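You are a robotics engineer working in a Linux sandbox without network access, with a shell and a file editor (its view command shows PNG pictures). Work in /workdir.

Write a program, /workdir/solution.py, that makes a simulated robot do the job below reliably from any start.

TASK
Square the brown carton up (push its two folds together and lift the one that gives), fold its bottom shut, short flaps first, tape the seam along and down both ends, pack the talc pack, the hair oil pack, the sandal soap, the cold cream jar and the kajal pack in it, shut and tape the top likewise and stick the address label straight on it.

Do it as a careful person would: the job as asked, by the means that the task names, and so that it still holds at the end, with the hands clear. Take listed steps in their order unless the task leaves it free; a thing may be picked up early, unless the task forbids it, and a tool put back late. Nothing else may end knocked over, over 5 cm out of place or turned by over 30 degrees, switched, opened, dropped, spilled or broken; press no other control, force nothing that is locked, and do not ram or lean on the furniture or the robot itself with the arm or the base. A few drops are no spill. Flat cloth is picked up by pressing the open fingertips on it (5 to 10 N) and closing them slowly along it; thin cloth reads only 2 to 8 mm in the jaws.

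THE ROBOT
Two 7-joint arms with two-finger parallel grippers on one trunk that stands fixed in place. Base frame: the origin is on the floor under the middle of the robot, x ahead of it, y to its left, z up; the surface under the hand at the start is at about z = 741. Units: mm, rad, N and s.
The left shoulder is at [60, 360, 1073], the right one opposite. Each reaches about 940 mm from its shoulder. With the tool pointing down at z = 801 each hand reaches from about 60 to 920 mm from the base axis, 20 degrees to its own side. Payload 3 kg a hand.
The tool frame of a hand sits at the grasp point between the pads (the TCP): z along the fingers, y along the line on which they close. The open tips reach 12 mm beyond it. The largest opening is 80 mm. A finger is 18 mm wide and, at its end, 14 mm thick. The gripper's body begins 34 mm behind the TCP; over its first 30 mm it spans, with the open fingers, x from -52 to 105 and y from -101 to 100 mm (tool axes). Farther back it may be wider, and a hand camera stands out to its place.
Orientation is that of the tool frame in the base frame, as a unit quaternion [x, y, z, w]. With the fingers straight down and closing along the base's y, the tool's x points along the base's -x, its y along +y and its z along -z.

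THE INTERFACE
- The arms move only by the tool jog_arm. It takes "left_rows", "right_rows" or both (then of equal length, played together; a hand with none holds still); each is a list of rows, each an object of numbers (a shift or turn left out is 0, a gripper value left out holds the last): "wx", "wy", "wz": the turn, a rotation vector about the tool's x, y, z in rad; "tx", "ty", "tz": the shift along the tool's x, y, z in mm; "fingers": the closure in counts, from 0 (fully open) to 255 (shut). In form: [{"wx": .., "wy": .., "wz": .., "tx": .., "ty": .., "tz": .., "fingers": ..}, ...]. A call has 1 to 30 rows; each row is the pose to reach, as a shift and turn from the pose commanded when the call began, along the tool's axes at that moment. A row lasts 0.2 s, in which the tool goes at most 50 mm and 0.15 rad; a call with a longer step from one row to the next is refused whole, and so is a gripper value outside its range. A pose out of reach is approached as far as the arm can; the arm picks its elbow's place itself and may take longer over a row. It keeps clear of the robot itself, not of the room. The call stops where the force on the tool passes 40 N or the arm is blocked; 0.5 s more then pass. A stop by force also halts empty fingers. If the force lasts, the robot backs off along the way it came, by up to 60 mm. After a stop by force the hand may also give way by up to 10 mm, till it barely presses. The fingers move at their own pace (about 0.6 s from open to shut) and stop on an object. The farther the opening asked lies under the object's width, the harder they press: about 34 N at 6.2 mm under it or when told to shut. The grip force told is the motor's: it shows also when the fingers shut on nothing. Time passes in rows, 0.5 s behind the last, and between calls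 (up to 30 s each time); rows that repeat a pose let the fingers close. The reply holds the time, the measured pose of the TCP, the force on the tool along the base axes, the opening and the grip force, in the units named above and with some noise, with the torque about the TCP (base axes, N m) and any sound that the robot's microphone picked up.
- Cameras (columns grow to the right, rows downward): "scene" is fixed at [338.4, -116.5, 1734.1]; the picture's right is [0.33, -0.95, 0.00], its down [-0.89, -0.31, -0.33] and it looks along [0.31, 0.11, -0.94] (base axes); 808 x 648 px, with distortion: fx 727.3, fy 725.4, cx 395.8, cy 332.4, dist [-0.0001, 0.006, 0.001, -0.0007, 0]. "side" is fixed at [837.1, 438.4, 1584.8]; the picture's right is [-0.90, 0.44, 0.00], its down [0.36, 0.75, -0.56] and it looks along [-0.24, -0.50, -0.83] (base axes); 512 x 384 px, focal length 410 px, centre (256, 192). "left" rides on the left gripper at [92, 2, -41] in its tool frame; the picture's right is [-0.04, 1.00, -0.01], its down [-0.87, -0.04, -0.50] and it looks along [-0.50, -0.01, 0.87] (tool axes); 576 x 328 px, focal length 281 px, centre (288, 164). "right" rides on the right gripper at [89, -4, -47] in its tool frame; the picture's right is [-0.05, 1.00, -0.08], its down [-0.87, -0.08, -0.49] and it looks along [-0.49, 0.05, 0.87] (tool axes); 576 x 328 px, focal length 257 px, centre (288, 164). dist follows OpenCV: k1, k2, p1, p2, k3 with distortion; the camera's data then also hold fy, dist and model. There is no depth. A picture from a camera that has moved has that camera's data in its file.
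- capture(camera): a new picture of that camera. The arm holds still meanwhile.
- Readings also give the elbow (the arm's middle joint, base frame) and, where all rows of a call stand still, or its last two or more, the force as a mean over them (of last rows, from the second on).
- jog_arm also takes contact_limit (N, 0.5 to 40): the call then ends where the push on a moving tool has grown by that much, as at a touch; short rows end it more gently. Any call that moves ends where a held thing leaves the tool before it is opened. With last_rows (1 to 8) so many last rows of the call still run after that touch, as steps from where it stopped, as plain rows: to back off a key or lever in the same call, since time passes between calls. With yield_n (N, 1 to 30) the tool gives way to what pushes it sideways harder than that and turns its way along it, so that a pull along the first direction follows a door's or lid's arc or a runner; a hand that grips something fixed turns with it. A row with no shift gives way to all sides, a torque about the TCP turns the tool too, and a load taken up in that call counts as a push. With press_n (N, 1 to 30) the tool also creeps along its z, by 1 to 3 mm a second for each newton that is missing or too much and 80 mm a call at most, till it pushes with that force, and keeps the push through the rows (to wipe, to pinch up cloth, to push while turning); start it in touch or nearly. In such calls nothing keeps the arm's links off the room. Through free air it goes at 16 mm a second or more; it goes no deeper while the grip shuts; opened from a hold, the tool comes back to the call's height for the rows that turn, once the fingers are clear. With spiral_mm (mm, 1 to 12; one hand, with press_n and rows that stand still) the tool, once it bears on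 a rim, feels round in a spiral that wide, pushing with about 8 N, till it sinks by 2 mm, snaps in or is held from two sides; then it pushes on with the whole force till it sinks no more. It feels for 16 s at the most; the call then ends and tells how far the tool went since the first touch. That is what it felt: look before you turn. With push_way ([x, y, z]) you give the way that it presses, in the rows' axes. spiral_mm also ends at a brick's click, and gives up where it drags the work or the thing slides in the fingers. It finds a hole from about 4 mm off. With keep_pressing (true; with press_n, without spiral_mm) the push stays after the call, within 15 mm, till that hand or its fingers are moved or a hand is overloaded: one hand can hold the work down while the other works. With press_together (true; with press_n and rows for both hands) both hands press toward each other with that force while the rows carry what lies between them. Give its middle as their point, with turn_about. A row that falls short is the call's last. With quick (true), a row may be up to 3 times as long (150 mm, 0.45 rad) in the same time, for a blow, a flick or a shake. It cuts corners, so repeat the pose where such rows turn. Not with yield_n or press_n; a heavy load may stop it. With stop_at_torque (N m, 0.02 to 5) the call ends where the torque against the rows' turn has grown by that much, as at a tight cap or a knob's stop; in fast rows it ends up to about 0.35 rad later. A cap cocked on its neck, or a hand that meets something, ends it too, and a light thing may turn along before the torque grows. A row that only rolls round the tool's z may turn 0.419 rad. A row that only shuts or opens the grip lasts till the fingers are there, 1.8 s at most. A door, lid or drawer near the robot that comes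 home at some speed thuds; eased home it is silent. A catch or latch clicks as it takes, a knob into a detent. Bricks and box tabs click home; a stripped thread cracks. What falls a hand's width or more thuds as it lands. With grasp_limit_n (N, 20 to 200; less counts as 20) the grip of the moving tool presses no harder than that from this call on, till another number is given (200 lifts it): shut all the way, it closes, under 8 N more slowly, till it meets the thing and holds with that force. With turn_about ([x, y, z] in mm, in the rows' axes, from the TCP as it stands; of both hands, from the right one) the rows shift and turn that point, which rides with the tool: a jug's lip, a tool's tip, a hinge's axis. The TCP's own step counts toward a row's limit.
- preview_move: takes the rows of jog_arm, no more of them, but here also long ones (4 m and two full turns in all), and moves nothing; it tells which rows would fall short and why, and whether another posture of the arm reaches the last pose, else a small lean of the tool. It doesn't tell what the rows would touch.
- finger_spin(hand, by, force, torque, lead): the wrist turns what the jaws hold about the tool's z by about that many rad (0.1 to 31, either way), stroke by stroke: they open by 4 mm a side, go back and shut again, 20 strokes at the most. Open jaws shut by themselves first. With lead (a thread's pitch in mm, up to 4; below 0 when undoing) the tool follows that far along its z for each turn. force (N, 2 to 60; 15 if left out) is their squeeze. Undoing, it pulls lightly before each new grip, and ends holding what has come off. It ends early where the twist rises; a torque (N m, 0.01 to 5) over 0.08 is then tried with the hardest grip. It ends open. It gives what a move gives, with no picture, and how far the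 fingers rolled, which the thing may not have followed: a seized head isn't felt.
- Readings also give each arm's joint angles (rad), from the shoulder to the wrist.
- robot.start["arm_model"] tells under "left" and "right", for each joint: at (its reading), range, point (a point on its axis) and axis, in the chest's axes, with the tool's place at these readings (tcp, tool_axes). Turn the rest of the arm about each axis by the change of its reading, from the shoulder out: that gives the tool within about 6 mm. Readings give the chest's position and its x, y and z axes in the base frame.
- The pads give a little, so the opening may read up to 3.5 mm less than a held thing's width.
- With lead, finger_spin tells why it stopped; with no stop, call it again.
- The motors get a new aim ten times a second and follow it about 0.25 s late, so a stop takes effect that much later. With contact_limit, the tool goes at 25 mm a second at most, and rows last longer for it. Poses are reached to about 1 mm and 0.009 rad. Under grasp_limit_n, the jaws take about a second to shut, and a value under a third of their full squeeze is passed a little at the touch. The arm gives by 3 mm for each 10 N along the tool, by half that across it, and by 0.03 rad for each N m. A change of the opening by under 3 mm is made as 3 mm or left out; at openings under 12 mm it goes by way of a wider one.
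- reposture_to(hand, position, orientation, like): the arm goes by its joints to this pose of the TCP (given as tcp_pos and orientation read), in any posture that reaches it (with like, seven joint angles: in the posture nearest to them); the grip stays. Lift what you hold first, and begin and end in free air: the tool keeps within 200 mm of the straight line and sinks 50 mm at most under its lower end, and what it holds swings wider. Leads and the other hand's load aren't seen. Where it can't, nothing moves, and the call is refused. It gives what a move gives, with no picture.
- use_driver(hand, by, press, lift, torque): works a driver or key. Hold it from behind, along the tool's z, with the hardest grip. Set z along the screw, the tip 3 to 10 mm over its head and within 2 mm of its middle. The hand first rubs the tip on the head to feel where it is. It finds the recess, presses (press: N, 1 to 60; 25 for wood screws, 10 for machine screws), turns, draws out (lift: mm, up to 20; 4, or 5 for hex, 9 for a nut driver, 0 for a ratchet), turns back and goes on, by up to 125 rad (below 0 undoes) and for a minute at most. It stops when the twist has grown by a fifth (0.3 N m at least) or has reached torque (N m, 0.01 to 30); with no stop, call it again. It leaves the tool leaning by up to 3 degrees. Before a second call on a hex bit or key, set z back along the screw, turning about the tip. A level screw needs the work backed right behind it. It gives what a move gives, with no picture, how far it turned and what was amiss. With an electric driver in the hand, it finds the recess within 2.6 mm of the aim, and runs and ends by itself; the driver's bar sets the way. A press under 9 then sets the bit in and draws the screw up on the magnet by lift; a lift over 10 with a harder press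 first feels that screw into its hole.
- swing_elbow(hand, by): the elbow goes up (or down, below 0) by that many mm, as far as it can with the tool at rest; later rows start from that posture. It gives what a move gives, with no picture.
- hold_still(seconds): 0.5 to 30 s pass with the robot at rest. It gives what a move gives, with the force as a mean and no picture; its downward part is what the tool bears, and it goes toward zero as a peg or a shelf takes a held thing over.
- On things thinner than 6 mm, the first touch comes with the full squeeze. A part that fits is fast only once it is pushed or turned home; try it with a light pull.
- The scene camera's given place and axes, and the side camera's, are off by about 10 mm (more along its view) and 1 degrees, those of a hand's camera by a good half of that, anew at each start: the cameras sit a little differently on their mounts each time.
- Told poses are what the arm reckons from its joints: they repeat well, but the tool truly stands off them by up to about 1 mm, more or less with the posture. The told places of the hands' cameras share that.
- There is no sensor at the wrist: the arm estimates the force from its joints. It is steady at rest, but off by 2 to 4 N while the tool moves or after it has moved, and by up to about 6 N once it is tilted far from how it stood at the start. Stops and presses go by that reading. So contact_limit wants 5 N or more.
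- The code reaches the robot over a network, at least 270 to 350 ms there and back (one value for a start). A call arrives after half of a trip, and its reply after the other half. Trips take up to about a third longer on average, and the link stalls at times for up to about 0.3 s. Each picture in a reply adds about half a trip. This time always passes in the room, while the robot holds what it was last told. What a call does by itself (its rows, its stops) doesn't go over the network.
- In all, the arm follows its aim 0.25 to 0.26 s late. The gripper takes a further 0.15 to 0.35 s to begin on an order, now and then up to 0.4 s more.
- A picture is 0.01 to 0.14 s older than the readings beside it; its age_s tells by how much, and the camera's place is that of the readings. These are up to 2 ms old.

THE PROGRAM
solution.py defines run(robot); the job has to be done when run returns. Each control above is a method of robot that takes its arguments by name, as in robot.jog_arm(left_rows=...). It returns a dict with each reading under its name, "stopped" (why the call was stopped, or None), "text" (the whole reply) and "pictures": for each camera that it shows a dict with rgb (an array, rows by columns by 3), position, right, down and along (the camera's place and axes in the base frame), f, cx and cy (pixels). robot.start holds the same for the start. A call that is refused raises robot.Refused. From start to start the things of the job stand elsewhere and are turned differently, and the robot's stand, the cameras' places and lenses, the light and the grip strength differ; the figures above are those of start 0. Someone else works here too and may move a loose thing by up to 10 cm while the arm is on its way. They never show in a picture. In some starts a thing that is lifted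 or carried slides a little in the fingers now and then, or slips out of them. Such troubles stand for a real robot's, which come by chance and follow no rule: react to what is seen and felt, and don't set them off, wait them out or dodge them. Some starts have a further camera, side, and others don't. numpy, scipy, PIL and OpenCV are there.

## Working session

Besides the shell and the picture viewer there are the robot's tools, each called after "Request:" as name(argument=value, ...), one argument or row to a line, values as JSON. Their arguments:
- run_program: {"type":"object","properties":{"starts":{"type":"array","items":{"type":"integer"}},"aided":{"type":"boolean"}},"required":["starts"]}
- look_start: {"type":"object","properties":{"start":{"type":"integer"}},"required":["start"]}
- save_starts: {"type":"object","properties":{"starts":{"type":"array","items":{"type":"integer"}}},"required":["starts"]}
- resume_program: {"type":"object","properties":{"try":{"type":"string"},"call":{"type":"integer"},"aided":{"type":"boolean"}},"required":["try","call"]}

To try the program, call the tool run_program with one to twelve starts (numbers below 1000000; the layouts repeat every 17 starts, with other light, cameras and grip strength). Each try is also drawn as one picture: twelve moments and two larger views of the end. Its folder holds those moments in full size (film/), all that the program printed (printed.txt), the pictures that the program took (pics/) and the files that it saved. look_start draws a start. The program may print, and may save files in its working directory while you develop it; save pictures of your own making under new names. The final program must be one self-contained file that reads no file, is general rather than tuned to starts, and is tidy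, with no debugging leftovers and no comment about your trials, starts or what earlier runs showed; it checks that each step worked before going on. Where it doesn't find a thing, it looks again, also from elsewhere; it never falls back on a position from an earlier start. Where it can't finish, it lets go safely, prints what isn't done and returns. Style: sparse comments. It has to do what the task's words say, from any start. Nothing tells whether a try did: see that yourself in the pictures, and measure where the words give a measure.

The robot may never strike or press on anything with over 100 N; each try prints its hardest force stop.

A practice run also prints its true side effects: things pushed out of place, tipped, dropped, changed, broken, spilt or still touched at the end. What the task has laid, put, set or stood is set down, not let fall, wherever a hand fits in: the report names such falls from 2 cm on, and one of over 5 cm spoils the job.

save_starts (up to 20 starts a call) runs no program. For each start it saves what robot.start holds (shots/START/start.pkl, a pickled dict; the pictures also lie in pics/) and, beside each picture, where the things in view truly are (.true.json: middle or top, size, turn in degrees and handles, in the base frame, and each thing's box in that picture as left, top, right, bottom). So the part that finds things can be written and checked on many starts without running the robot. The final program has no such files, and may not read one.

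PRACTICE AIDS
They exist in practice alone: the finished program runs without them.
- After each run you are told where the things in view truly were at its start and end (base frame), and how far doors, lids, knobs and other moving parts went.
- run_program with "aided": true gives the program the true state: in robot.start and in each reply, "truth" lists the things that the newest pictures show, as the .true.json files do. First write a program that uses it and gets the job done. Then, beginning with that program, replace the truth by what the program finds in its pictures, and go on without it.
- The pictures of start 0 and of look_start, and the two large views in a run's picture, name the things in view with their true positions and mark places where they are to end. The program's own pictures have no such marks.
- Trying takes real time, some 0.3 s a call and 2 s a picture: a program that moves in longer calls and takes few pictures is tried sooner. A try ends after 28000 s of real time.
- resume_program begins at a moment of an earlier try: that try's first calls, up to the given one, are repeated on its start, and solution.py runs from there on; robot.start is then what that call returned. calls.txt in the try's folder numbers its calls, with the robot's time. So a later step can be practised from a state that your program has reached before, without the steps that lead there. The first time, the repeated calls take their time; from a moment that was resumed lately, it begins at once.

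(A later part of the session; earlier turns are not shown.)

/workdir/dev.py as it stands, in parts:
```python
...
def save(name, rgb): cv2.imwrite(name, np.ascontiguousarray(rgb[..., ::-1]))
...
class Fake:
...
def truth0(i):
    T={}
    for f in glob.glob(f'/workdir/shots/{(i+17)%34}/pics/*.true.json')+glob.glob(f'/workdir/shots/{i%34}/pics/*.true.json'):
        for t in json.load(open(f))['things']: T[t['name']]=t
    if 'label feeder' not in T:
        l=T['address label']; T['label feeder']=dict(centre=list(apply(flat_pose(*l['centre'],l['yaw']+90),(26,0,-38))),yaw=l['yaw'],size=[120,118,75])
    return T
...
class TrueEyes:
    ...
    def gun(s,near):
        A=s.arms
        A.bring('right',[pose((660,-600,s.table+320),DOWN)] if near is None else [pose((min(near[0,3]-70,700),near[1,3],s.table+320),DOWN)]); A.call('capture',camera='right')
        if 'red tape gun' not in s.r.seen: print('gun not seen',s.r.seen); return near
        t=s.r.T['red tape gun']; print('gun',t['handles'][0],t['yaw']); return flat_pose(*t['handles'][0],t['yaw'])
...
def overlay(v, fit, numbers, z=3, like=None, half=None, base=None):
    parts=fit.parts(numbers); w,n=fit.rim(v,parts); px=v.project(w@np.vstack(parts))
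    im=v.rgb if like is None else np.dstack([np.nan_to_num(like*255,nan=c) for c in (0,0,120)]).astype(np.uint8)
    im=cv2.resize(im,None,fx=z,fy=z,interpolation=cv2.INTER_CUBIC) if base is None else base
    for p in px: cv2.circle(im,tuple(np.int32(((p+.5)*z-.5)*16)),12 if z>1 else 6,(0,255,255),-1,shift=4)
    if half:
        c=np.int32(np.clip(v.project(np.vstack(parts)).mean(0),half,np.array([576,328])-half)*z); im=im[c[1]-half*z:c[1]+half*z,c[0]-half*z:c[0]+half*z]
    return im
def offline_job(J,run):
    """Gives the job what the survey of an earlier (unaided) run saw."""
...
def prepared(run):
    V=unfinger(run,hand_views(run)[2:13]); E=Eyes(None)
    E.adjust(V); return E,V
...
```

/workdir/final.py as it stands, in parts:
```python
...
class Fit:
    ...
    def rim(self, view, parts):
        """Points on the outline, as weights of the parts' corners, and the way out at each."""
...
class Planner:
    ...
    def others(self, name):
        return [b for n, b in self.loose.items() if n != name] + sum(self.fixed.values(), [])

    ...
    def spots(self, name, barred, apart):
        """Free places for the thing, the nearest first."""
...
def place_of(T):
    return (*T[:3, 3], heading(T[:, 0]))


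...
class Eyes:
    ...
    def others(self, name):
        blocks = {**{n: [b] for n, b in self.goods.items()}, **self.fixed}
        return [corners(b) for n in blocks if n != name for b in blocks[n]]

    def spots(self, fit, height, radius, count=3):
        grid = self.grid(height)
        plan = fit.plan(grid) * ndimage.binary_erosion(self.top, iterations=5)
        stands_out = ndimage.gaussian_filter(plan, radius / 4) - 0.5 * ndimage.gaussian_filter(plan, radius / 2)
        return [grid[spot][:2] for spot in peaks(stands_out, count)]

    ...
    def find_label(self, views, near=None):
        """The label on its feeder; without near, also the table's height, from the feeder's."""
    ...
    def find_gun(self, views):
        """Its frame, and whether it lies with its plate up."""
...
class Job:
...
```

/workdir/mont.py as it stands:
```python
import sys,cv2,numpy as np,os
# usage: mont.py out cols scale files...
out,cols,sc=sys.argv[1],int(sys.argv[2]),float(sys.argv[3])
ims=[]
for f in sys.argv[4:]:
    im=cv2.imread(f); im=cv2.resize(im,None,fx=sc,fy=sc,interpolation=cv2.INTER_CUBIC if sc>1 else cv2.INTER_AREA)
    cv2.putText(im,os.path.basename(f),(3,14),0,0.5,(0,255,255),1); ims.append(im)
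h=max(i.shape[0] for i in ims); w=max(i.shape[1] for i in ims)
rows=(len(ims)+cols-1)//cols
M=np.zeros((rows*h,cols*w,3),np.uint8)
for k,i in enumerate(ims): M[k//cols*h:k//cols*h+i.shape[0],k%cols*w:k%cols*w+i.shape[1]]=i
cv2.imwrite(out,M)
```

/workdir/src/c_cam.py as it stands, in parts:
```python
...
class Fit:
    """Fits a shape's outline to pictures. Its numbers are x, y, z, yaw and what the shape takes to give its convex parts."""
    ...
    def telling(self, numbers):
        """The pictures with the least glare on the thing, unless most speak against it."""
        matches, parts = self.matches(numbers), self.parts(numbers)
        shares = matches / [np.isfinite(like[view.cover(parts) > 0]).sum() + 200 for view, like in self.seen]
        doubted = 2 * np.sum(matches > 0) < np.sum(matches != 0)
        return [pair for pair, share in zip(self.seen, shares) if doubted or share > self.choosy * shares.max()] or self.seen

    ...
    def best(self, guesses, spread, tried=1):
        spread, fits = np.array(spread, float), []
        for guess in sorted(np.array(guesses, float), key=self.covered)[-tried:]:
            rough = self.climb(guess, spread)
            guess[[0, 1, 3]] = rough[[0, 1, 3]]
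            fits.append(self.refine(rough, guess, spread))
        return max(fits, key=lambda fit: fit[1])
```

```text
truly, parts that move: brown carton back bottom flap turns from 90 (shut) to 0 (open) degrees: 0 at the start, 0 to 90.3 on the way, 90 at the end; brown carton back wall turns from 90 (shut) to 0 (open) degrees: 178 at the start, 47.9 to 178 on the way, 90.2 at the end; brown carton right wall turns from 90 (shut) to 0 (open) degrees: 2 at the start, 2 to 132.1 on the way, 89.8 at the end; brown carton back top flap turns from 90 (shut) to 0 (open) degrees: 0 at the start, -44 to 90.3 on the way, 90.2 at the end; brown carton right top flap turns from 90 (shut) to 0 (open) degrees: -0 at the start, -34.2 to 103.9 on the way, 89.9 at the end; brown carton front bottom flap turns from 90 (shut) to 0 (open) degrees: 0 at the start, 0 to 90.3 on the way, 90 at the end; brown carton left bottom flap turns from 90 (shut) to 0 (open) degrees: 0 at the start, 0 to 104 on the way, 89.7 at the end; brown carton left wall turns from 90 (shut) to 0 (open) degrees: 2 at the start, 2 to 132.1 on the way, 89.8 at the end
Trying to pack the talc pack: the right hand has missed its hold.
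The parcel is packed, taped and labelled.

start 532: the program ran to its end; ended at 1681 s after 750 calls; force stops 1, the hardest at 56 N; side effects: none; picture: runs/119_start532/film.png
truly, at the start (base frame, mm): brown carton middle [691.0, -49.0, 737.0], turned -92.0 degrees; talc pack middle [832.0, 181.0, 750.0], turned 18.0 degrees; brown carton inside top [649.0, -48.0, 814.0], turned -92.0 degrees; hair oil pack middle [704.0, 165.0, 753.0], turned -66.0 degrees; sandal soap middle [546.0, 186.0, 749.0], turned -97.0 degrees; cold cream jar middle [554.0, 363.0, 751.0], turned -12.0 degrees; kajal pack middle [608.0, 247.0, 745.0], turned 86.0 degrees; address label middle [777.0, 316.0, 810.0], turned -80.0 degrees; brown carton back bottom flap middle [601.0, -196.0, 746.0], turned to 0.0 degrees (shut 90.0, open 0.0); brown carton back wall middle [687.0, -199.0, 746.0], turned to 178.0 degrees (shut 90.0, open 0.0); brown carton front bottom flap middle [605.0, -47.0, 737.0], turned to 0.0 degrees (shut 90.0, open 0.0); brown carton left bottom flap middle [610.0, -12.0, 743.0], turned to 0.0 degrees (shut 90.0, open 0.0); brown carton back top flap middle [773.0, -202.0, 746.0], turned to 0.0 degrees (shut 90.0, open 0.0); brown carton left wall middle [692.0, -14.0, 743.0], turned to 2.0 degrees (shut 90.0, open 0.0); brown carton front top flap middle [778.0, -52.0, 737.0], turned to 0.0 degrees (shut 90.0, open 0.0); label feeder middle [803.0, 320.0, 773.0], turned -80.0 degrees
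truly, at the end (base frame, mm): brown carton middle [658.0, -139.0, 785.0], turned -9.0 degrees; talc pack middle [716.0, -231.0, 757.0], turned 78.0 degrees; brown carton inside top [646.0, -215.0, 743.0], turned -9.0 degrees; hair oil pack middle [576.0, -197.0, 760.0], turned -101.0 degrees; sandal soap middle [642.0, -212.0, 752.0], turned -102.0 degrees; cold cream jar middle [640.0, -216.0, 781.0], turned 45.0 degrees; kajal pack middle [705.0, -226.0, 782.0], turned -102.0 degrees; address label middle [651.0, -184.0, 835.0], turned -99.0 degrees; brown carton back top flap middle [640.0, -253.0, 833.0], turned to 90.2 degrees (shut 90.0, open 0.0); brown carton back wall middle [634.0, -291.0, 785.0], turned to 90.2 degrees (shut 90.0, open 0.0); brown carton left top flap middle [573.0, -203.0, 829.0], turned to 89.9 degrees (shut 90.0, open 0.0); brown carton left wall middle [536.0, -197.0, 785.0], turned to 89.8 degrees (shut 90.0, open 0.0)
truly, parts that move: brown carton back bottom flap turns from 90 (shut) to 0 (open) degrees: 0 at the start, 0 to 90.3 on the way, 90 at the end; brown carton back wall turns from 90 (shut) to 0 (open) degrees: 178 at the start, 47.9 to 178 on the way, 90.2 at the end; brown carton front bottom flap turns from 90 (shut) to 0 (open) degrees: 0 at the start, 0 to 90.3 on the way, 90 at the end; brown carton left bottom flap turns from 90 (shut) to 0 (open) degrees: 0 at the start, 0 to 101.9 on the way, 89.7 at the end; brown carton back top flap turns from 90 (shut) to 0 (open) degrees: 0 at the start, -44.1 to 90.3 on the way, 90.2 at the end; brown carton left wall turns from 90 (shut) to 0 (open) degrees: 2 at the start, 2 to 132.1 on the way, 89.8 at the end; brown carton front top flap turns from 90 (shut) to 0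 (open) degrees: 0 at the start, -34.9 to 90.3 on the way, 90.2 at the end; brown carton left top flap turns from 90 (shut) to 0 (open) degrees: 0 at the start, -34.2 to 102.4 on the way, 89.9 at the end
Trying to pack the cold cream jar: a move was stopped: stopped (right hand): the held thing left the tool; the commanded pose is now the measured one.
Letting go: what the right hand held has slipped out.
Trying to pack the cold cream jar: a move was stopped: stopped in row 8 (right hand): the force on the tool passed its limit at 56 N (the readings are from after the stop) (hand on the other arm); the commanded pose is now the measured one.
The parcel is packed, taped and labelled.

start 533: the program ran to its end; ended at 1878 s after 874 calls; force stops 0; side effects: parcel gun on the floor; picture: runs/119_start533/film.png
truly, at the start (base frame, mm): brown carton middle [712.0, -253.0, 750.0], turned -102.0 degrees; talc pack middle [635.0, -51.0, 763.0], turned 162.0 degrees; brown carton inside top [671.0, -244.0, 826.0], turned -102.0 degrees; hair oil pack middle [575.0, 127.0, 766.0], turned 88.0 degrees; sandal soap middle [745.0, 47.0, 761.0], turned -21.0 degrees; cold cream jar middle [652.0, 172.0, 766.0], turned -170.0 degrees; kajal pack middle [853.0, -47.0, 758.0], turned 43.0 degrees; address label middle [857.0, 103.0, 823.0], turned -79.0 degrees; label feeder middle [883.0, 108.0, 785.0], turned -79.0 degrees; brown carton back bottom flap middle [597.0, -382.0, 759.0], turned to 0.0 degrees (shut 90.0, open 0.0); brown carton front bottom flap middle [628.0, -235.0, 750.0], turned to 0.0 degrees (shut 90.0, open 0.0); brown carton left bottom flap middle [639.0, -202.0, 756.0], turned to 0.0 degrees (shut 90.0, open 0.0);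 brown carton back wall middle [682.0, -400.0, 759.0], turned to 178.0 degrees (shut 90.0, open 0.0); brown carton left wall middle [719.0, -218.0, 756.0], turned to 2.0 degrees (shut 90.0, open 0.0)
truly, at the end (base frame, mm): brown carton middle [656.0, -165.0, 798.0], turned -9.0 degrees; talc pack middle [716.0, -251.0, 770.0], turned -102.0 degrees; brown carton inside top [644.0, -240.0, 756.0], turned -9.0 degrees; hair oil pack middle [577.0, -219.0, 773.0], turned -101.0 degrees; sandal soap middle [641.0, -232.0, 765.0], turned 80.0 degrees; cold cream jar middle [640.0, -229.0, 797.0], turned -132.0 degrees; kajal pack middle [703.0, -248.0, 796.0], turned 78.0 degrees; address label middle [651.0, -206.0, 848.0], turned -99.0 degrees; brown carton back top flap middle [638.0, -279.0, 846.0], turned to 90.2 degrees (shut 90.0, open 0.0); brown carton left top flap middle [571.0, -228.0, 842.0], turned to 89.9 degrees (shut 90.0, open 0.0); brown carton back wall middle [631.0, -316.0, 798.0], turned to 90.2 degrees (shut 90.0, open 0.0); brown carton left wall middle [534.0, -222.0, 798.0], turned to 89.8 degrees (shut 90.0, open 0.0)
truly, parts that move: brown carton back bottom flap turns from 90 (shut) to 0 (open) degrees: 0 at the start, 0 to 90.3 on the way, 90 at the end; brown carton front bottom flap turns from 90 (shut) to 0 (open) degrees: 0 at the start, 0 to 90.3 on the way, 90 at the end; brown carton left bottom flap turns from 90 (shut) to 0 (open) degrees: 0 at the start, 0 to 98.3 on the way, 89.7 at the end; brown carton back wall turns from 90 (shut) to 0 (open) degrees: 178 at the start, 47.8 to 178 on the way, 90.2 at the end; brown carton left wall turns from 90 (shut) to 0 (open) degrees: 2 at the start, 2 to 132.2 on the way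, 89.8 at the end; brown carton left top flap turns from 90 (shut) to 0 (open) degrees: 0 at the start, -34.1 to 99.8 on the way, 89.9 at the end; brown carton front top flap turns from 90 (shut) to 0 (open) degrees: 0 at the start, -34.2 to 90.3 on the way, 90.2 at the end; brown carton back top flap turns from 90 (shut) to 0 (open) degrees: 0 at the start, -43.1 to 90.3 on the way, 90.2 at the end
Trying to pack the sandal soap: the right hand has missed its hold.
Trying to pack the sandal soap: what the right hand held has slipped out.
Trying to pack the sandal soap: what the right hand held has slipped out.
Trying to pack the sandal soap: what the right hand held has slipped out.
Trying to put the tape gun back: the tape gun isn't seen.
Trying to put the tape gun back: the tape gun isn't seen.
Trying to put the tape gun back: the tape gun isn't seen.
Trying to put the tape gun back: the tape gun isn't seen.
Not done: put the tape gun back.
```

```bash
cd /workdir; ls runs/119_start533/pics | grep png | tail -n 75 | head -34 | tr '\n' ' '; echo; sed -n 640,745p runs/119_start533/calls.txt | awk '{printf "%s:%d%s ", $1,$2,($4=="jog_arm"?"":substr($4,1,1))}'; ls runs/119_start533/film
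```

```text
504_right.png 509_right.png 520_left.png 522_right.png 527_right.png 536_right.png 545_right.png 553_right.png 563_right.png 571_right.png 579_right.png 591_right.png 601_left.png 605_right.png 636_left.png 639_right.png 649_left.png 652_right.png 654_right.png 731_left.png 734_right.png 747_left.png 750_right.png 753_left.png 760_right.png 773_right.png 793_right.png 807_right.png 811_left.png 814_left.png 817_left.png 819_left.png 821_left.png 826_right.png 
640:1406 641:1408 642:1410 643:1412 644:1414 645:1420 646:1422 647:1423 648:1424 649:1425 650:1426 651:1427 652:1428 653:1430 654:1433 655:1434 656:1436 657:1437 658:1438 659:1443 660:1447 661:1449 662:1455 663:1458 664:1459 665:1461 666:1463 667:1465 668:1467 669:1469 670:1469c 671:1471 672:1474 673:1475c 674:1479r 675:1482 676:1487r 677:1489 678:1491 679:1492 680:1495 681:1501 682:1504 683:1505 684:1507 685:1507c 686:1509 687:1511 688:1511c 689:1516r 690:1517 691:1517c 692:1521 693:1524 694:1526 695:1528 696:1534 697:1535 698:1535c 699:1539 700:1541 701:1545 702:1547 703:1553 704:1555 705:1556 706:1559 707:1560 708:1562 709:1566 710:1569 711:1570c 712:1572 713:1575 714:1577 715:1578 716:1579 717:1581 718:1582 719:1582 720:1585 721:1586 722:1587 723:1589 724:1590 725:1591 726:1593 727:1594 728:1596 729:1599 730:1599c 731:1601 732:1603 733:1606 734:1607 735:1614 736:1619 737:1620 738:1621 739:1624 740:1625 741:1627 742:1632r 743:1633 744:1633c 745:1635 00_0s.png
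01_56s.png
02_112s.png
03_185s.png
04_297s.png
05_467s.png
06_642s.png
07_842s.png
08_1042s.png
09_1286s.png
10_1581s.png
11_1878s.png
```

```bash
cd /workdir && python3 mont.py v/a.png 3 0.9 runs/119_start533/pics/{654_right,731_left,793_right,807_right}.png runs/119_start533/film/{00_0s,11_1878s}.png; python3 - <<'E'
from dev import *
run='/workdir/runs/119_start533'; J=Job(Fake(533%17)); offline_job(J,run); print(np.array(place_of(J.gun.home)),np.array(place_of(J.gun.park)),J.eyes.rim[:,0].round().tolist())
E
```

```text
[ 615.9 -620.5  778.6  166.8] [ 650.  -690.   778.6    5. ] [[998.0, 320.0], [986.0, 332.0], [974.0, 332.0], [530.0, 324.0], [518.0, 312.0], [518.0, 204.0], [522.0, 56.0], [546.0, -752.0], [554.0, -912.0], [566.0, -924.0], [586.0, -928.0], [614.0, -932.0], [646.0, -936.0], [738.0, -936.0], [882.0, -932.0], [962.0, -928.0], [986.0, -924.0], [998.0, -912.0]]
```

View /workdir/v/a.png

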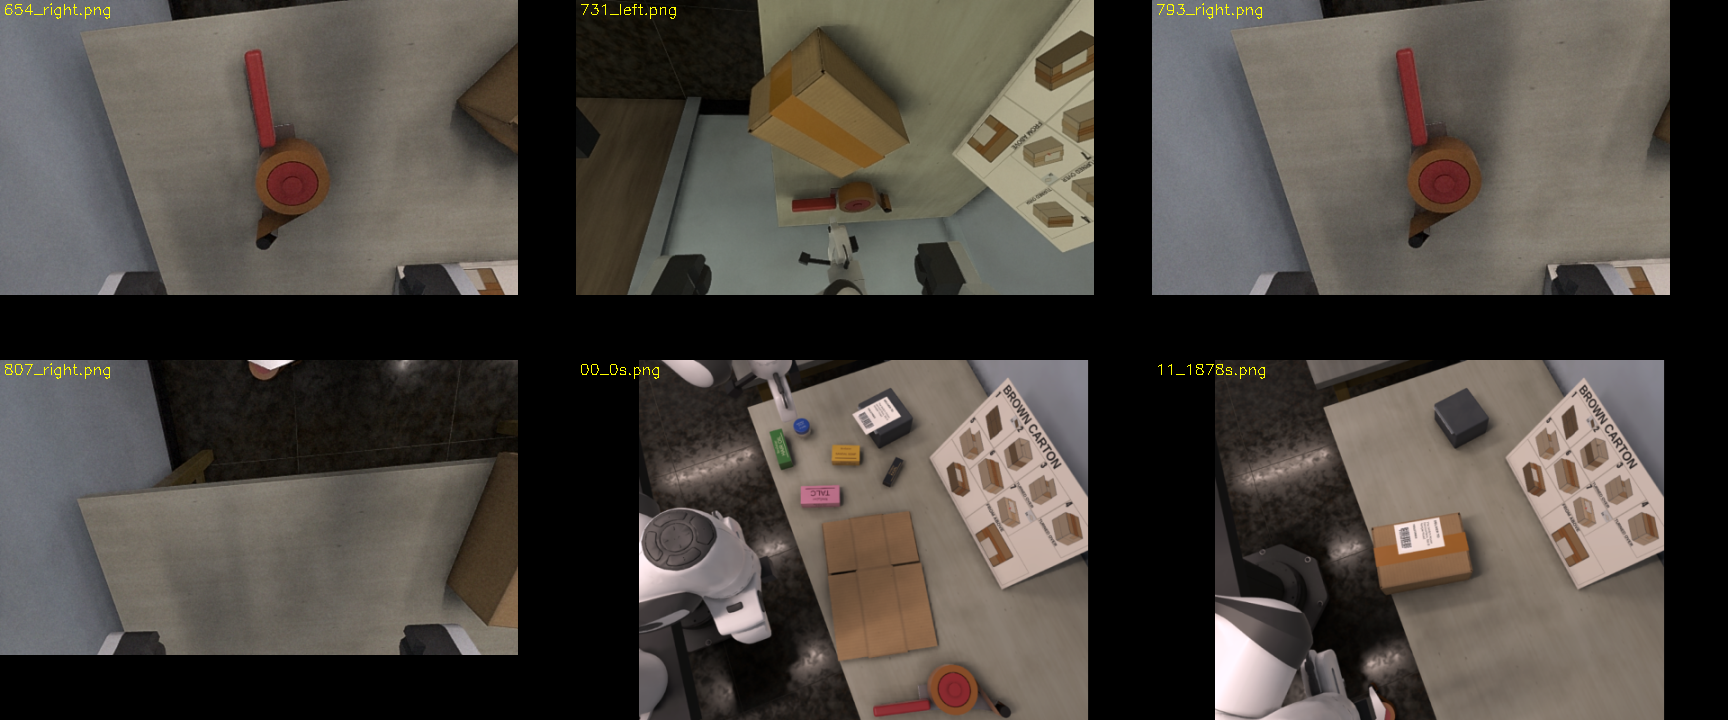

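```bash
cd /workdir && cat > exp/gunq.py <<'E'
import sys; sys.path.insert(0,'/workdir')
from dev import *
for run in sorted(sum((glob.glob('/workdir/runs/'+g) for g in sys.argv[1:]),[])):
    i=int(run[-3:]); E,V=prepared(run); E.find_label(V); acc=E.accept; got=[]
    E.accept=lambda w,f,l:(got.append(f),acc(w,f,l))[1]
    G,fl=E.find_gun(V); t=truth0(i%17).get('red tape gun')
    print(i,fl,[round(float(q),2) for _,q in got[0]],np.array(place_of(G))[[0,1,3]].round(),t and (t['handles'][0][:2],t['yaw']),flush=True)
    if len(sys.argv)==2 and '*' not in sys.argv[1]:
        fit=Fit(V,'red',gun_shape,E.others('gun')); print(E.spots(fit,53,25,5)); g=(*t['handles'][0][:2],E.table,t['yaw'],0)
        n,q=fit.best([g],(6,6,0,3,.7)); print(n,q)
        S=fit.telling(n); save('/workdir/v/a.png',np.vstack([np.hstack([overlay(v,fit,n,1) for v,l in S[:3]]),np.hstack([overlay(v,fit,n,1,l) for v,l in S[:3]])]))
E
python3 exp/gunq.py 119_start533; sed -n '/^COLOURS/,/^def calibrate/p' src/c_cam.py | head -90;  sed -n '/^class Fit/,/def climb/p' src/c_cam.py
```

```text
533 True [0.12, 0.79, 0.86] [ 616. -620.  167.] None
[array([ 770., -628.]), array([642., -48.]), array([ 642., -620.]), array([ 958., -172.]), array([ 630., -448.])]
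COLOURS = {TALC: 0.35 + 0.26j, OIL: -0.36 - 0.26j, SOAP: 0.14 - 0.82j, JAR: -0.4 + 0.66j, "card": 0.17 - 0.21j, "red": 0.85 + 0.14j}


def colour_of(log):
    return log[..., 0] - log[..., 1] + 1j * (log[..., 2] - log[..., 1])


class View:
    def __init__(self, picture, hand):
        self.hand, self.rgb = hand, np.ascontiguousarray(picture["rgb"], np.uint8)
        axes = np.column_stack([picture["right"], picture["down"], picture["along"]])
        self.T = pose(picture["position"], Rotation.from_matrix(axes).as_matrix())
        self.f, self.c = picture["f"], np.array([picture["cx"], picture["cy"]]) - 0.5
        self.log = np.log(cv2.GaussianBlur(self.rgb.astype(np.float32), (0, 0), 0.9) + 3)
        self.clear, self.colours = np.ones(self.rgb.shape[:2], bool), COLOURS

    def project(self, points):
        q = apply(inv(self.T), points)
        return np.clip(q[..., :2] / np.maximum(q[..., 2:], 1.0) * self.f + self.c, -2e4, 2e4)

    def rays(self, pixels):
        """In the camera's axes."""
        return np.column_stack([(pixels - self.c) / self.f, np.ones(len(pixels))])

    def cover(self, parts, grown=0):
        mask = np.zeros(self.clear.shape, np.uint8)
        for part in parts:
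            cv2.fillConvexPoly(mask, cv2.convexHull(np.int32(16 * self.project(part))), 1, shift=4)
        return cv2.dilate(mask, np.ones((2 * grown + 1,) * 2)) if grown else mask

    def likeness(self, kind, ignored=()):
        """For each pixel, from 0 to 1, how much it looks like that; nan where it can't tell."""
        colour, light = colour_of(self.log), self.log.max(-1)
        if kind in COLOURS:
            q = colour / self.colours[kind]
            like = np.minimum(1.2 * q.real - 1.3 * np.maximum(abs(q.imag) - 0.15, 0), 3 * (light + 2))
            if kind == TALC:
                like = np.minimum(like, 4.3 - 2 * q.real)
        elif kind == "table":
            like = np.minimum((0.17 - abs(colour)) / 0.12, (light + 0.9) / 0.4)
        elif kind == "label":
            like = np.exp(self.log.min(-1)) / 1.7
        else:
            around = np.minimum(cv2.morphologyEx(light, cv2.MORPH_CLOSE, np.ones((81, 81))), 0.15)
            like = np.minimum((around - self.log[..., 0] - 0.1) / 0.7, (0.7 - abs(colour)) / 0.15)
            like = cv2.morphologyEx(like, cv2.MORPH_CLOSE, np.ones((5, 5)))
        like = np.clip(like, 0, 1 + (kind == KAJAL)).astype(np.float32)
        like[~self.clear | (self.cover(ignored, 2) > 0)] = np.nan
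        return like


def sample(image, pixels):
    return cv2.remap(image, pixels.astype(np.float32), None, cv2.INTER_LINEAR, borderValue=(np.nan,) * 4)


def meet(A, d, B, e):
    """For rays of two cameras: where they pass each other, by what angle they miss, and the sine between them."""
    d, e = (np.einsum("...ij,...j->...i", T[..., :3, :3], v) for T, v in ((A, d), (B, e)))
    base, across = B[..., :3, 3] - A[..., :3, 3], np.cross(d, e)
    sine = np.linalg.norm(across, axis=-1) + 1e-9
    a, b, miss = (np.sum(v * across, -1) / sine ** 2 for v in (np.cross(base, e), np.cross(base, d), base * sine[:, None]))
    return A[..., :3, 3] + a[:, None] * d, miss / (np.hypot(a, b) + 1e-9), sine


def calibrate(views):
class Fit:
    """Fits a shape's outline to pictures. Its numbers are x, y, z, yaw and what the shape takes to give its convex parts."""

    def __init__(self, views, kind, shape, ignored=()):
        self.shape, self.choosy = shape, 0.7 * (kind == KAJAL)
        self.seen = [(view, view.likeness(kind, ignored)) for view in views]
        self.gains = [np.nan_to_num(np.minimum(like, 1) - (0.4 if kind in GOODS else 0.5)) for _, like in self.seen]

    def parts(self, numbers):
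        T = flat_pose(*numbers[:4])
        return [apply(T, part) for part in self.shape(*numbers[4:])]

    def plan(self, points, unseen=0.0):
        likes = np.array([sample(like, view.project(points)) for view, like in self.seen]) - unseen
        return np.nansum(likes, 0) / (np.isfinite(likes).sum(0) + 0.5) + unseen

    def matches(self, numbers):
        parts = self.parts(numbers)
        return np.array([gain[view.cover(parts).view(bool)].sum() for (view, _), gain in zip(self.seen, self.gains)])

    def covered(self, numbers):
        """Glare hides a thing's colour from some pictures, so those that speak against it count less."""
        matches = self.matches(numbers)
        return np.maximum(matches, 0.2 * matches).sum()

    def telling(self, numbers):
        """The pictures with the least glare on the thing, unless most speak against it."""
        matches, parts = self.matches(numbers), self.parts(numbers)
        shares = matches / [np.isfinite(like[view.cover(parts) > 0]).sum() + 200 for view, like in self.seen]
        doubted = 2 * np.sum(matches > 0) < np.sum(matches != 0)
        return [pair for pair, share in zip(self.seen, shares) if doubted or share > self.choosy * shares.max()] or self.seen

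    def climb(self, guess, spread, scales=(0.6, 0.3, 0.12)):Traceback (most recent call last):
  File "/workdir/exp/gunq.py", line 9, in <module>
    fit=Fit(V,'red',gun_shape,E.others('gun')); print(E.spots(fit,53,25,5)); g=(*t['handles'][0][:2],E.table,t['yaw'],0)
                                                                                 ~^^^^^^^^^^^
TypeError: 'NoneType' object is not subscriptable
```

View /workdir/v/a.png

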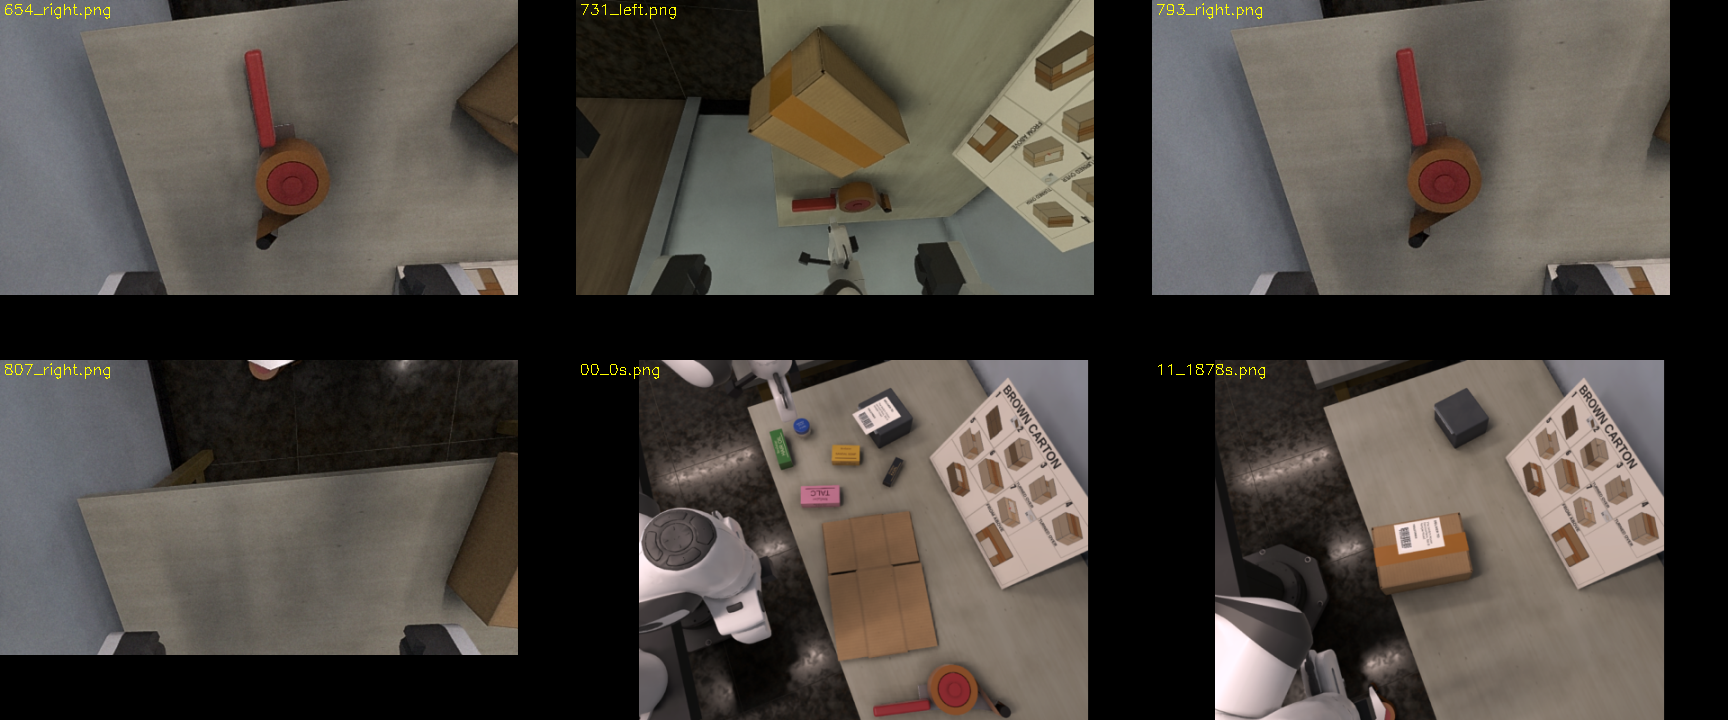

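```bash
cd /workdir && wc -l src/*.py && cat src/b_arms.py
```

```text
  107 src/a_base.py
   88 src/a_kin.py
  179 src/b_arms.py
  213 src/c_cam.py
   52 src/d_shapes.py
  285 src/e_carton.py
  192 src/f_tape.py
  247 src/g_goods.py
  271 src/h_eyes.py
  226 src/i_job.py
 1860 total


# ---------------------------------------------------------------- arms

class Arms:
    """Moves the tools through poses of the base frame and keeps track of what is commanded."""

    def __init__(self, robot):
        self.robot = robot
        self.last = robot.start
        self.cmd = {h: self.measured(h) for h in HANDS}
        chest = pose(self.last["chest position"], np.array(self.last["chest axes"]).T)
        self.chain = {h: Chain(self.last["arm_model"][h], chest) for h in HANDS}
        self.high = TABLE + 310
        self.heard, self.taken, self.slips = [], {}, []

    def measured(self, hand):
        return pose(self.last[hand + "_tcp_pos"], Rotation.from_quat(self.last[hand + "_orientation"]).as_matrix())

    def force(self, hand):
        return np.array(self.last[hand + "_force"], float)

    def width(self, hand):
        return self.last[hand + "_grip_width"]

    def joints(self, hand):
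        return np.array(self.last[hand + "_joint angles"], float)

    def call(self, control, **args):
        reply = getattr(self.robot, control)(**args)
        self.last = {**self.last, **reply}
        for sounds in re.findall(r"heard: (.*)", reply["text"]):
            self.heard += re.findall(r"\w+", sounds)
        for hand in [h for h in self.taken if self.width(h) < 8 or "left the tool" in reply["text"] and h + "_rows" in args]:
            del self.taken[hand]
            self.resync(hand)
            self.slips.append(self.cmd[hand][:2, 3])
            raise Failed(f"what the {hand} hand held has slipped out")
        return reply

    def rows(self, hand, poses, openings):
        rows = []
        for T, opening in zip(poses, openings):
            D = inv(self.cmd[hand]) @ T
            row = dict(zip(("tx", "ty", "tz", "wx", "wy", "wz"), map(float, np.r_[D[:3, 3], rotvec(D[:3, :3])])))
            if opening is not None:
                row["fingers"] = int(round(255 * (1 - np.clip(opening, 0, 80) / 80)))
            rows.append(row)
        return rows

    def move(self, ways, step=45.0, turn=0.14, opening=None, **options):
        """ways: a pose or a list of poses for each hand, or a list of such with one pose each.
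        opening: one for all, or one for each pose. Returns why the move was stopped, or None."""
        if isinstance(ways, list):
            ways = {h: [w[h] for w in ways] for h in ways[0]}
        ways = {h: [w] if isinstance(w, np.ndarray) else list(w) for h, w in ways.items()}
        legs = max(map(len, ways.values()))
        ways = {h: [self.cmd[h]] + w + w[-1:] * (legs - len(w)) for h, w in ways.items()}
        dense, openings = {h: [] for h in ways}, []
        for k in range(legs):
            spans = [gap(w[k], w[k + 1]) for w in ways.values()]
            n = max(1, int(np.ceil(max(max(d / step, a / turn) for d, a in spans) - 1e-6)))
            openings += [opening[k] if np.ndim(opening) else opening] * n
            for h, w in ways.items():
                dense[h] += [blend(w[k], w[k + 1], (i + 1) / n) for i in range(n)]
        k = 0
        while k < len(openings):
            part = {h: d[k:k + 30] for h, d in dense.items()}
            reply = self.call("jog_arm", **{h + "_rows": self.rows(h, d, openings[k:]) for h, d in part.items()}, **options)
            why = reply["stopped"] or ("out of reach" if "out of reach" in reply["text"] else None)
            for h, d in part.items():
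                self.cmd[h] = d[-1]
                if why or "press_n" in options:
                    self.resync(h)
            row = re.search(r"stopped in row (\d+)", reply["text"])
            if why and "left the tool" not in reply["text"]:
                return why
            k += int(row.group(1)) if row else 30
        return None

    def resync(self, hand):
        self.cmd[hand] = self.measured(hand)

    def grip(self, hand, opening, **options):
        self.taken.pop(hand, None)
        self.move({hand: self.cmd[hand]}, opening=opening, **options)

    def take(self, hand, width, force):
        self.grip(hand, 0, grasp_limit_n=force)
        if abs(self.width(hand) + 1 - width) > 6:
            self.grip(hand, width + 16)
            raise Failed(f"the {hand} hand has missed its hold")
        self.taken[hand] = self.cmd[hand]

    def set_down(self, hand, goal, play=16):
        self.go({hand: shifted(goal, 16 * EZ)}, step=22, turn=0.08)
        self.move({hand: shifted(goal, -EZ)}, step=4, contact_limit=8)
        self.grip(hand, self.width(hand) + play)
        self.go({hand: shifted(goal, 70 * EZ)}, step=22)

    def let_go(self):
        """Backs both hands off, and sets what they hold down where it was taken."""
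        for hand in HANDS:
            self.resync(hand)
            if self.width(hand) < 8:
                self.grip(hand, 30)
            if hand not in self.taken and self.cmd[hand][2, 3] < self.high - 50:
                self.move({hand: self.cmd[hand] @ pose((0, 0, -50))}, step=10)
        for hand in sorted(HANDS, key=self.taken.__contains__):
            if hand in self.taken:
                self.bring(hand, [self.taken[hand]], step=22, turn=0.08)
                self.set_down(hand, self.taken[hand])
            self.rest(hand)

    def go(self, ways, **options):
        why = self.move(ways, **options)
        if why:
            raise Failed("a move was stopped: " + why)

    def reposture(self, hand, goal, q, depth=0):
        try:
            reply = self.call("reposture_to", hand=hand, position=goal[:3, 3].tolist(), like=q.tolist(),
                              orientation=Rotation.from_matrix(goal[:3, :3]).as_quat().tolist())
        except self.robot.Refused as refusal:
            if depth > 2:
                raise Failed(f"the {hand} arm finds no way: {refusal}")
            chain, half = self.chain[hand], (self.joints(hand) + q) / 2
            middle = pose((self.cmd[hand][:3, 3] + goal[:3, 3]) / 2 + 40 * EZ, chain.forward(half)[0][:3, :3])
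            half = chain.solve(middle, half, 40)[0]
            self.reposture(hand, chain.forward(half)[0], half, depth + 1)
            return self.reposture(hand, goal, q, depth + 1)
        self.cmd[hand] = goal
        if reply["stopped"]:
            self.resync(hand)
            raise Failed("a move was stopped: " + reply["stopped"])

    def above(self, hand, T):
        inward = unit((self.chain[hand].shoulder - T[:3, 3]) * (1, 1, 0))
        rise = max(self.high - T[2, 3], 0.0)
        return shifted(T, rise * (EZ + 0.12 * inward))

    def room(self, hand, way):
        return self.chain[hand].posture([self.above(hand, way[0])] + way, self.joints(hand))[1]

    def reaches(self, hand, way, room=0.05):
        return self.room(hand, way) > room

    def bring(self, hand, way, opening=None, **options):
        """Takes the hand over everything to above the way's start, in a posture that can follow the way."""
        chain, goal = self.chain[hand], self.above(hand, way[0])
        if self.cmd[hand][2, 3] < self.high - 1:
            why = self.move({hand: self.above(hand, self.cmd[hand])}, **options)
            if why and (why != "out of reach" or self.cmd[hand][2, 3] < self.high - 200):
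                raise Failed("a move was stopped: " + why)
        room = chain.follow(self.joints(hand), [goal] + way)[1]
        if gap(self.cmd[hand], goal)[1] > 2.6:
            room = -1.0
        q, best = chain.posture([goal] + way, self.joints(hand)) if room < 0.3 else (None, room)
        if max(room, best) < 0:
            raise Failed(f"the {hand} hand can't reach {way[0][:3, 3].round()}")
        if room < 0 or room < best - 0.1:
            self.reposture(hand, goal, q)
        why = self.move({hand: goal}, opening=opening, **options)
        if why == "out of reach":
            self.reposture(hand, goal, chain.posture([goal] + way, self.joints(hand))[0])
            why = self.move({hand: goal}, opening=opening, **options)
        if why:
            raise Failed("a move was stopped: " + why)

    def bring_both(self, ways, opening):
        for hand in HANDS:
            self.bring(hand, [w[hand] for w in ways], opening)
        self.go(ways[0], step=35)

    def rest(self, hand):
        side = 1 if hand == "left" else -1
        place = pose((430, side * 520, self.high + 20), DOWN)
        if gap(self.cmd[hand], place)[0] > 20:
            self.bring(hand, [place])
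```

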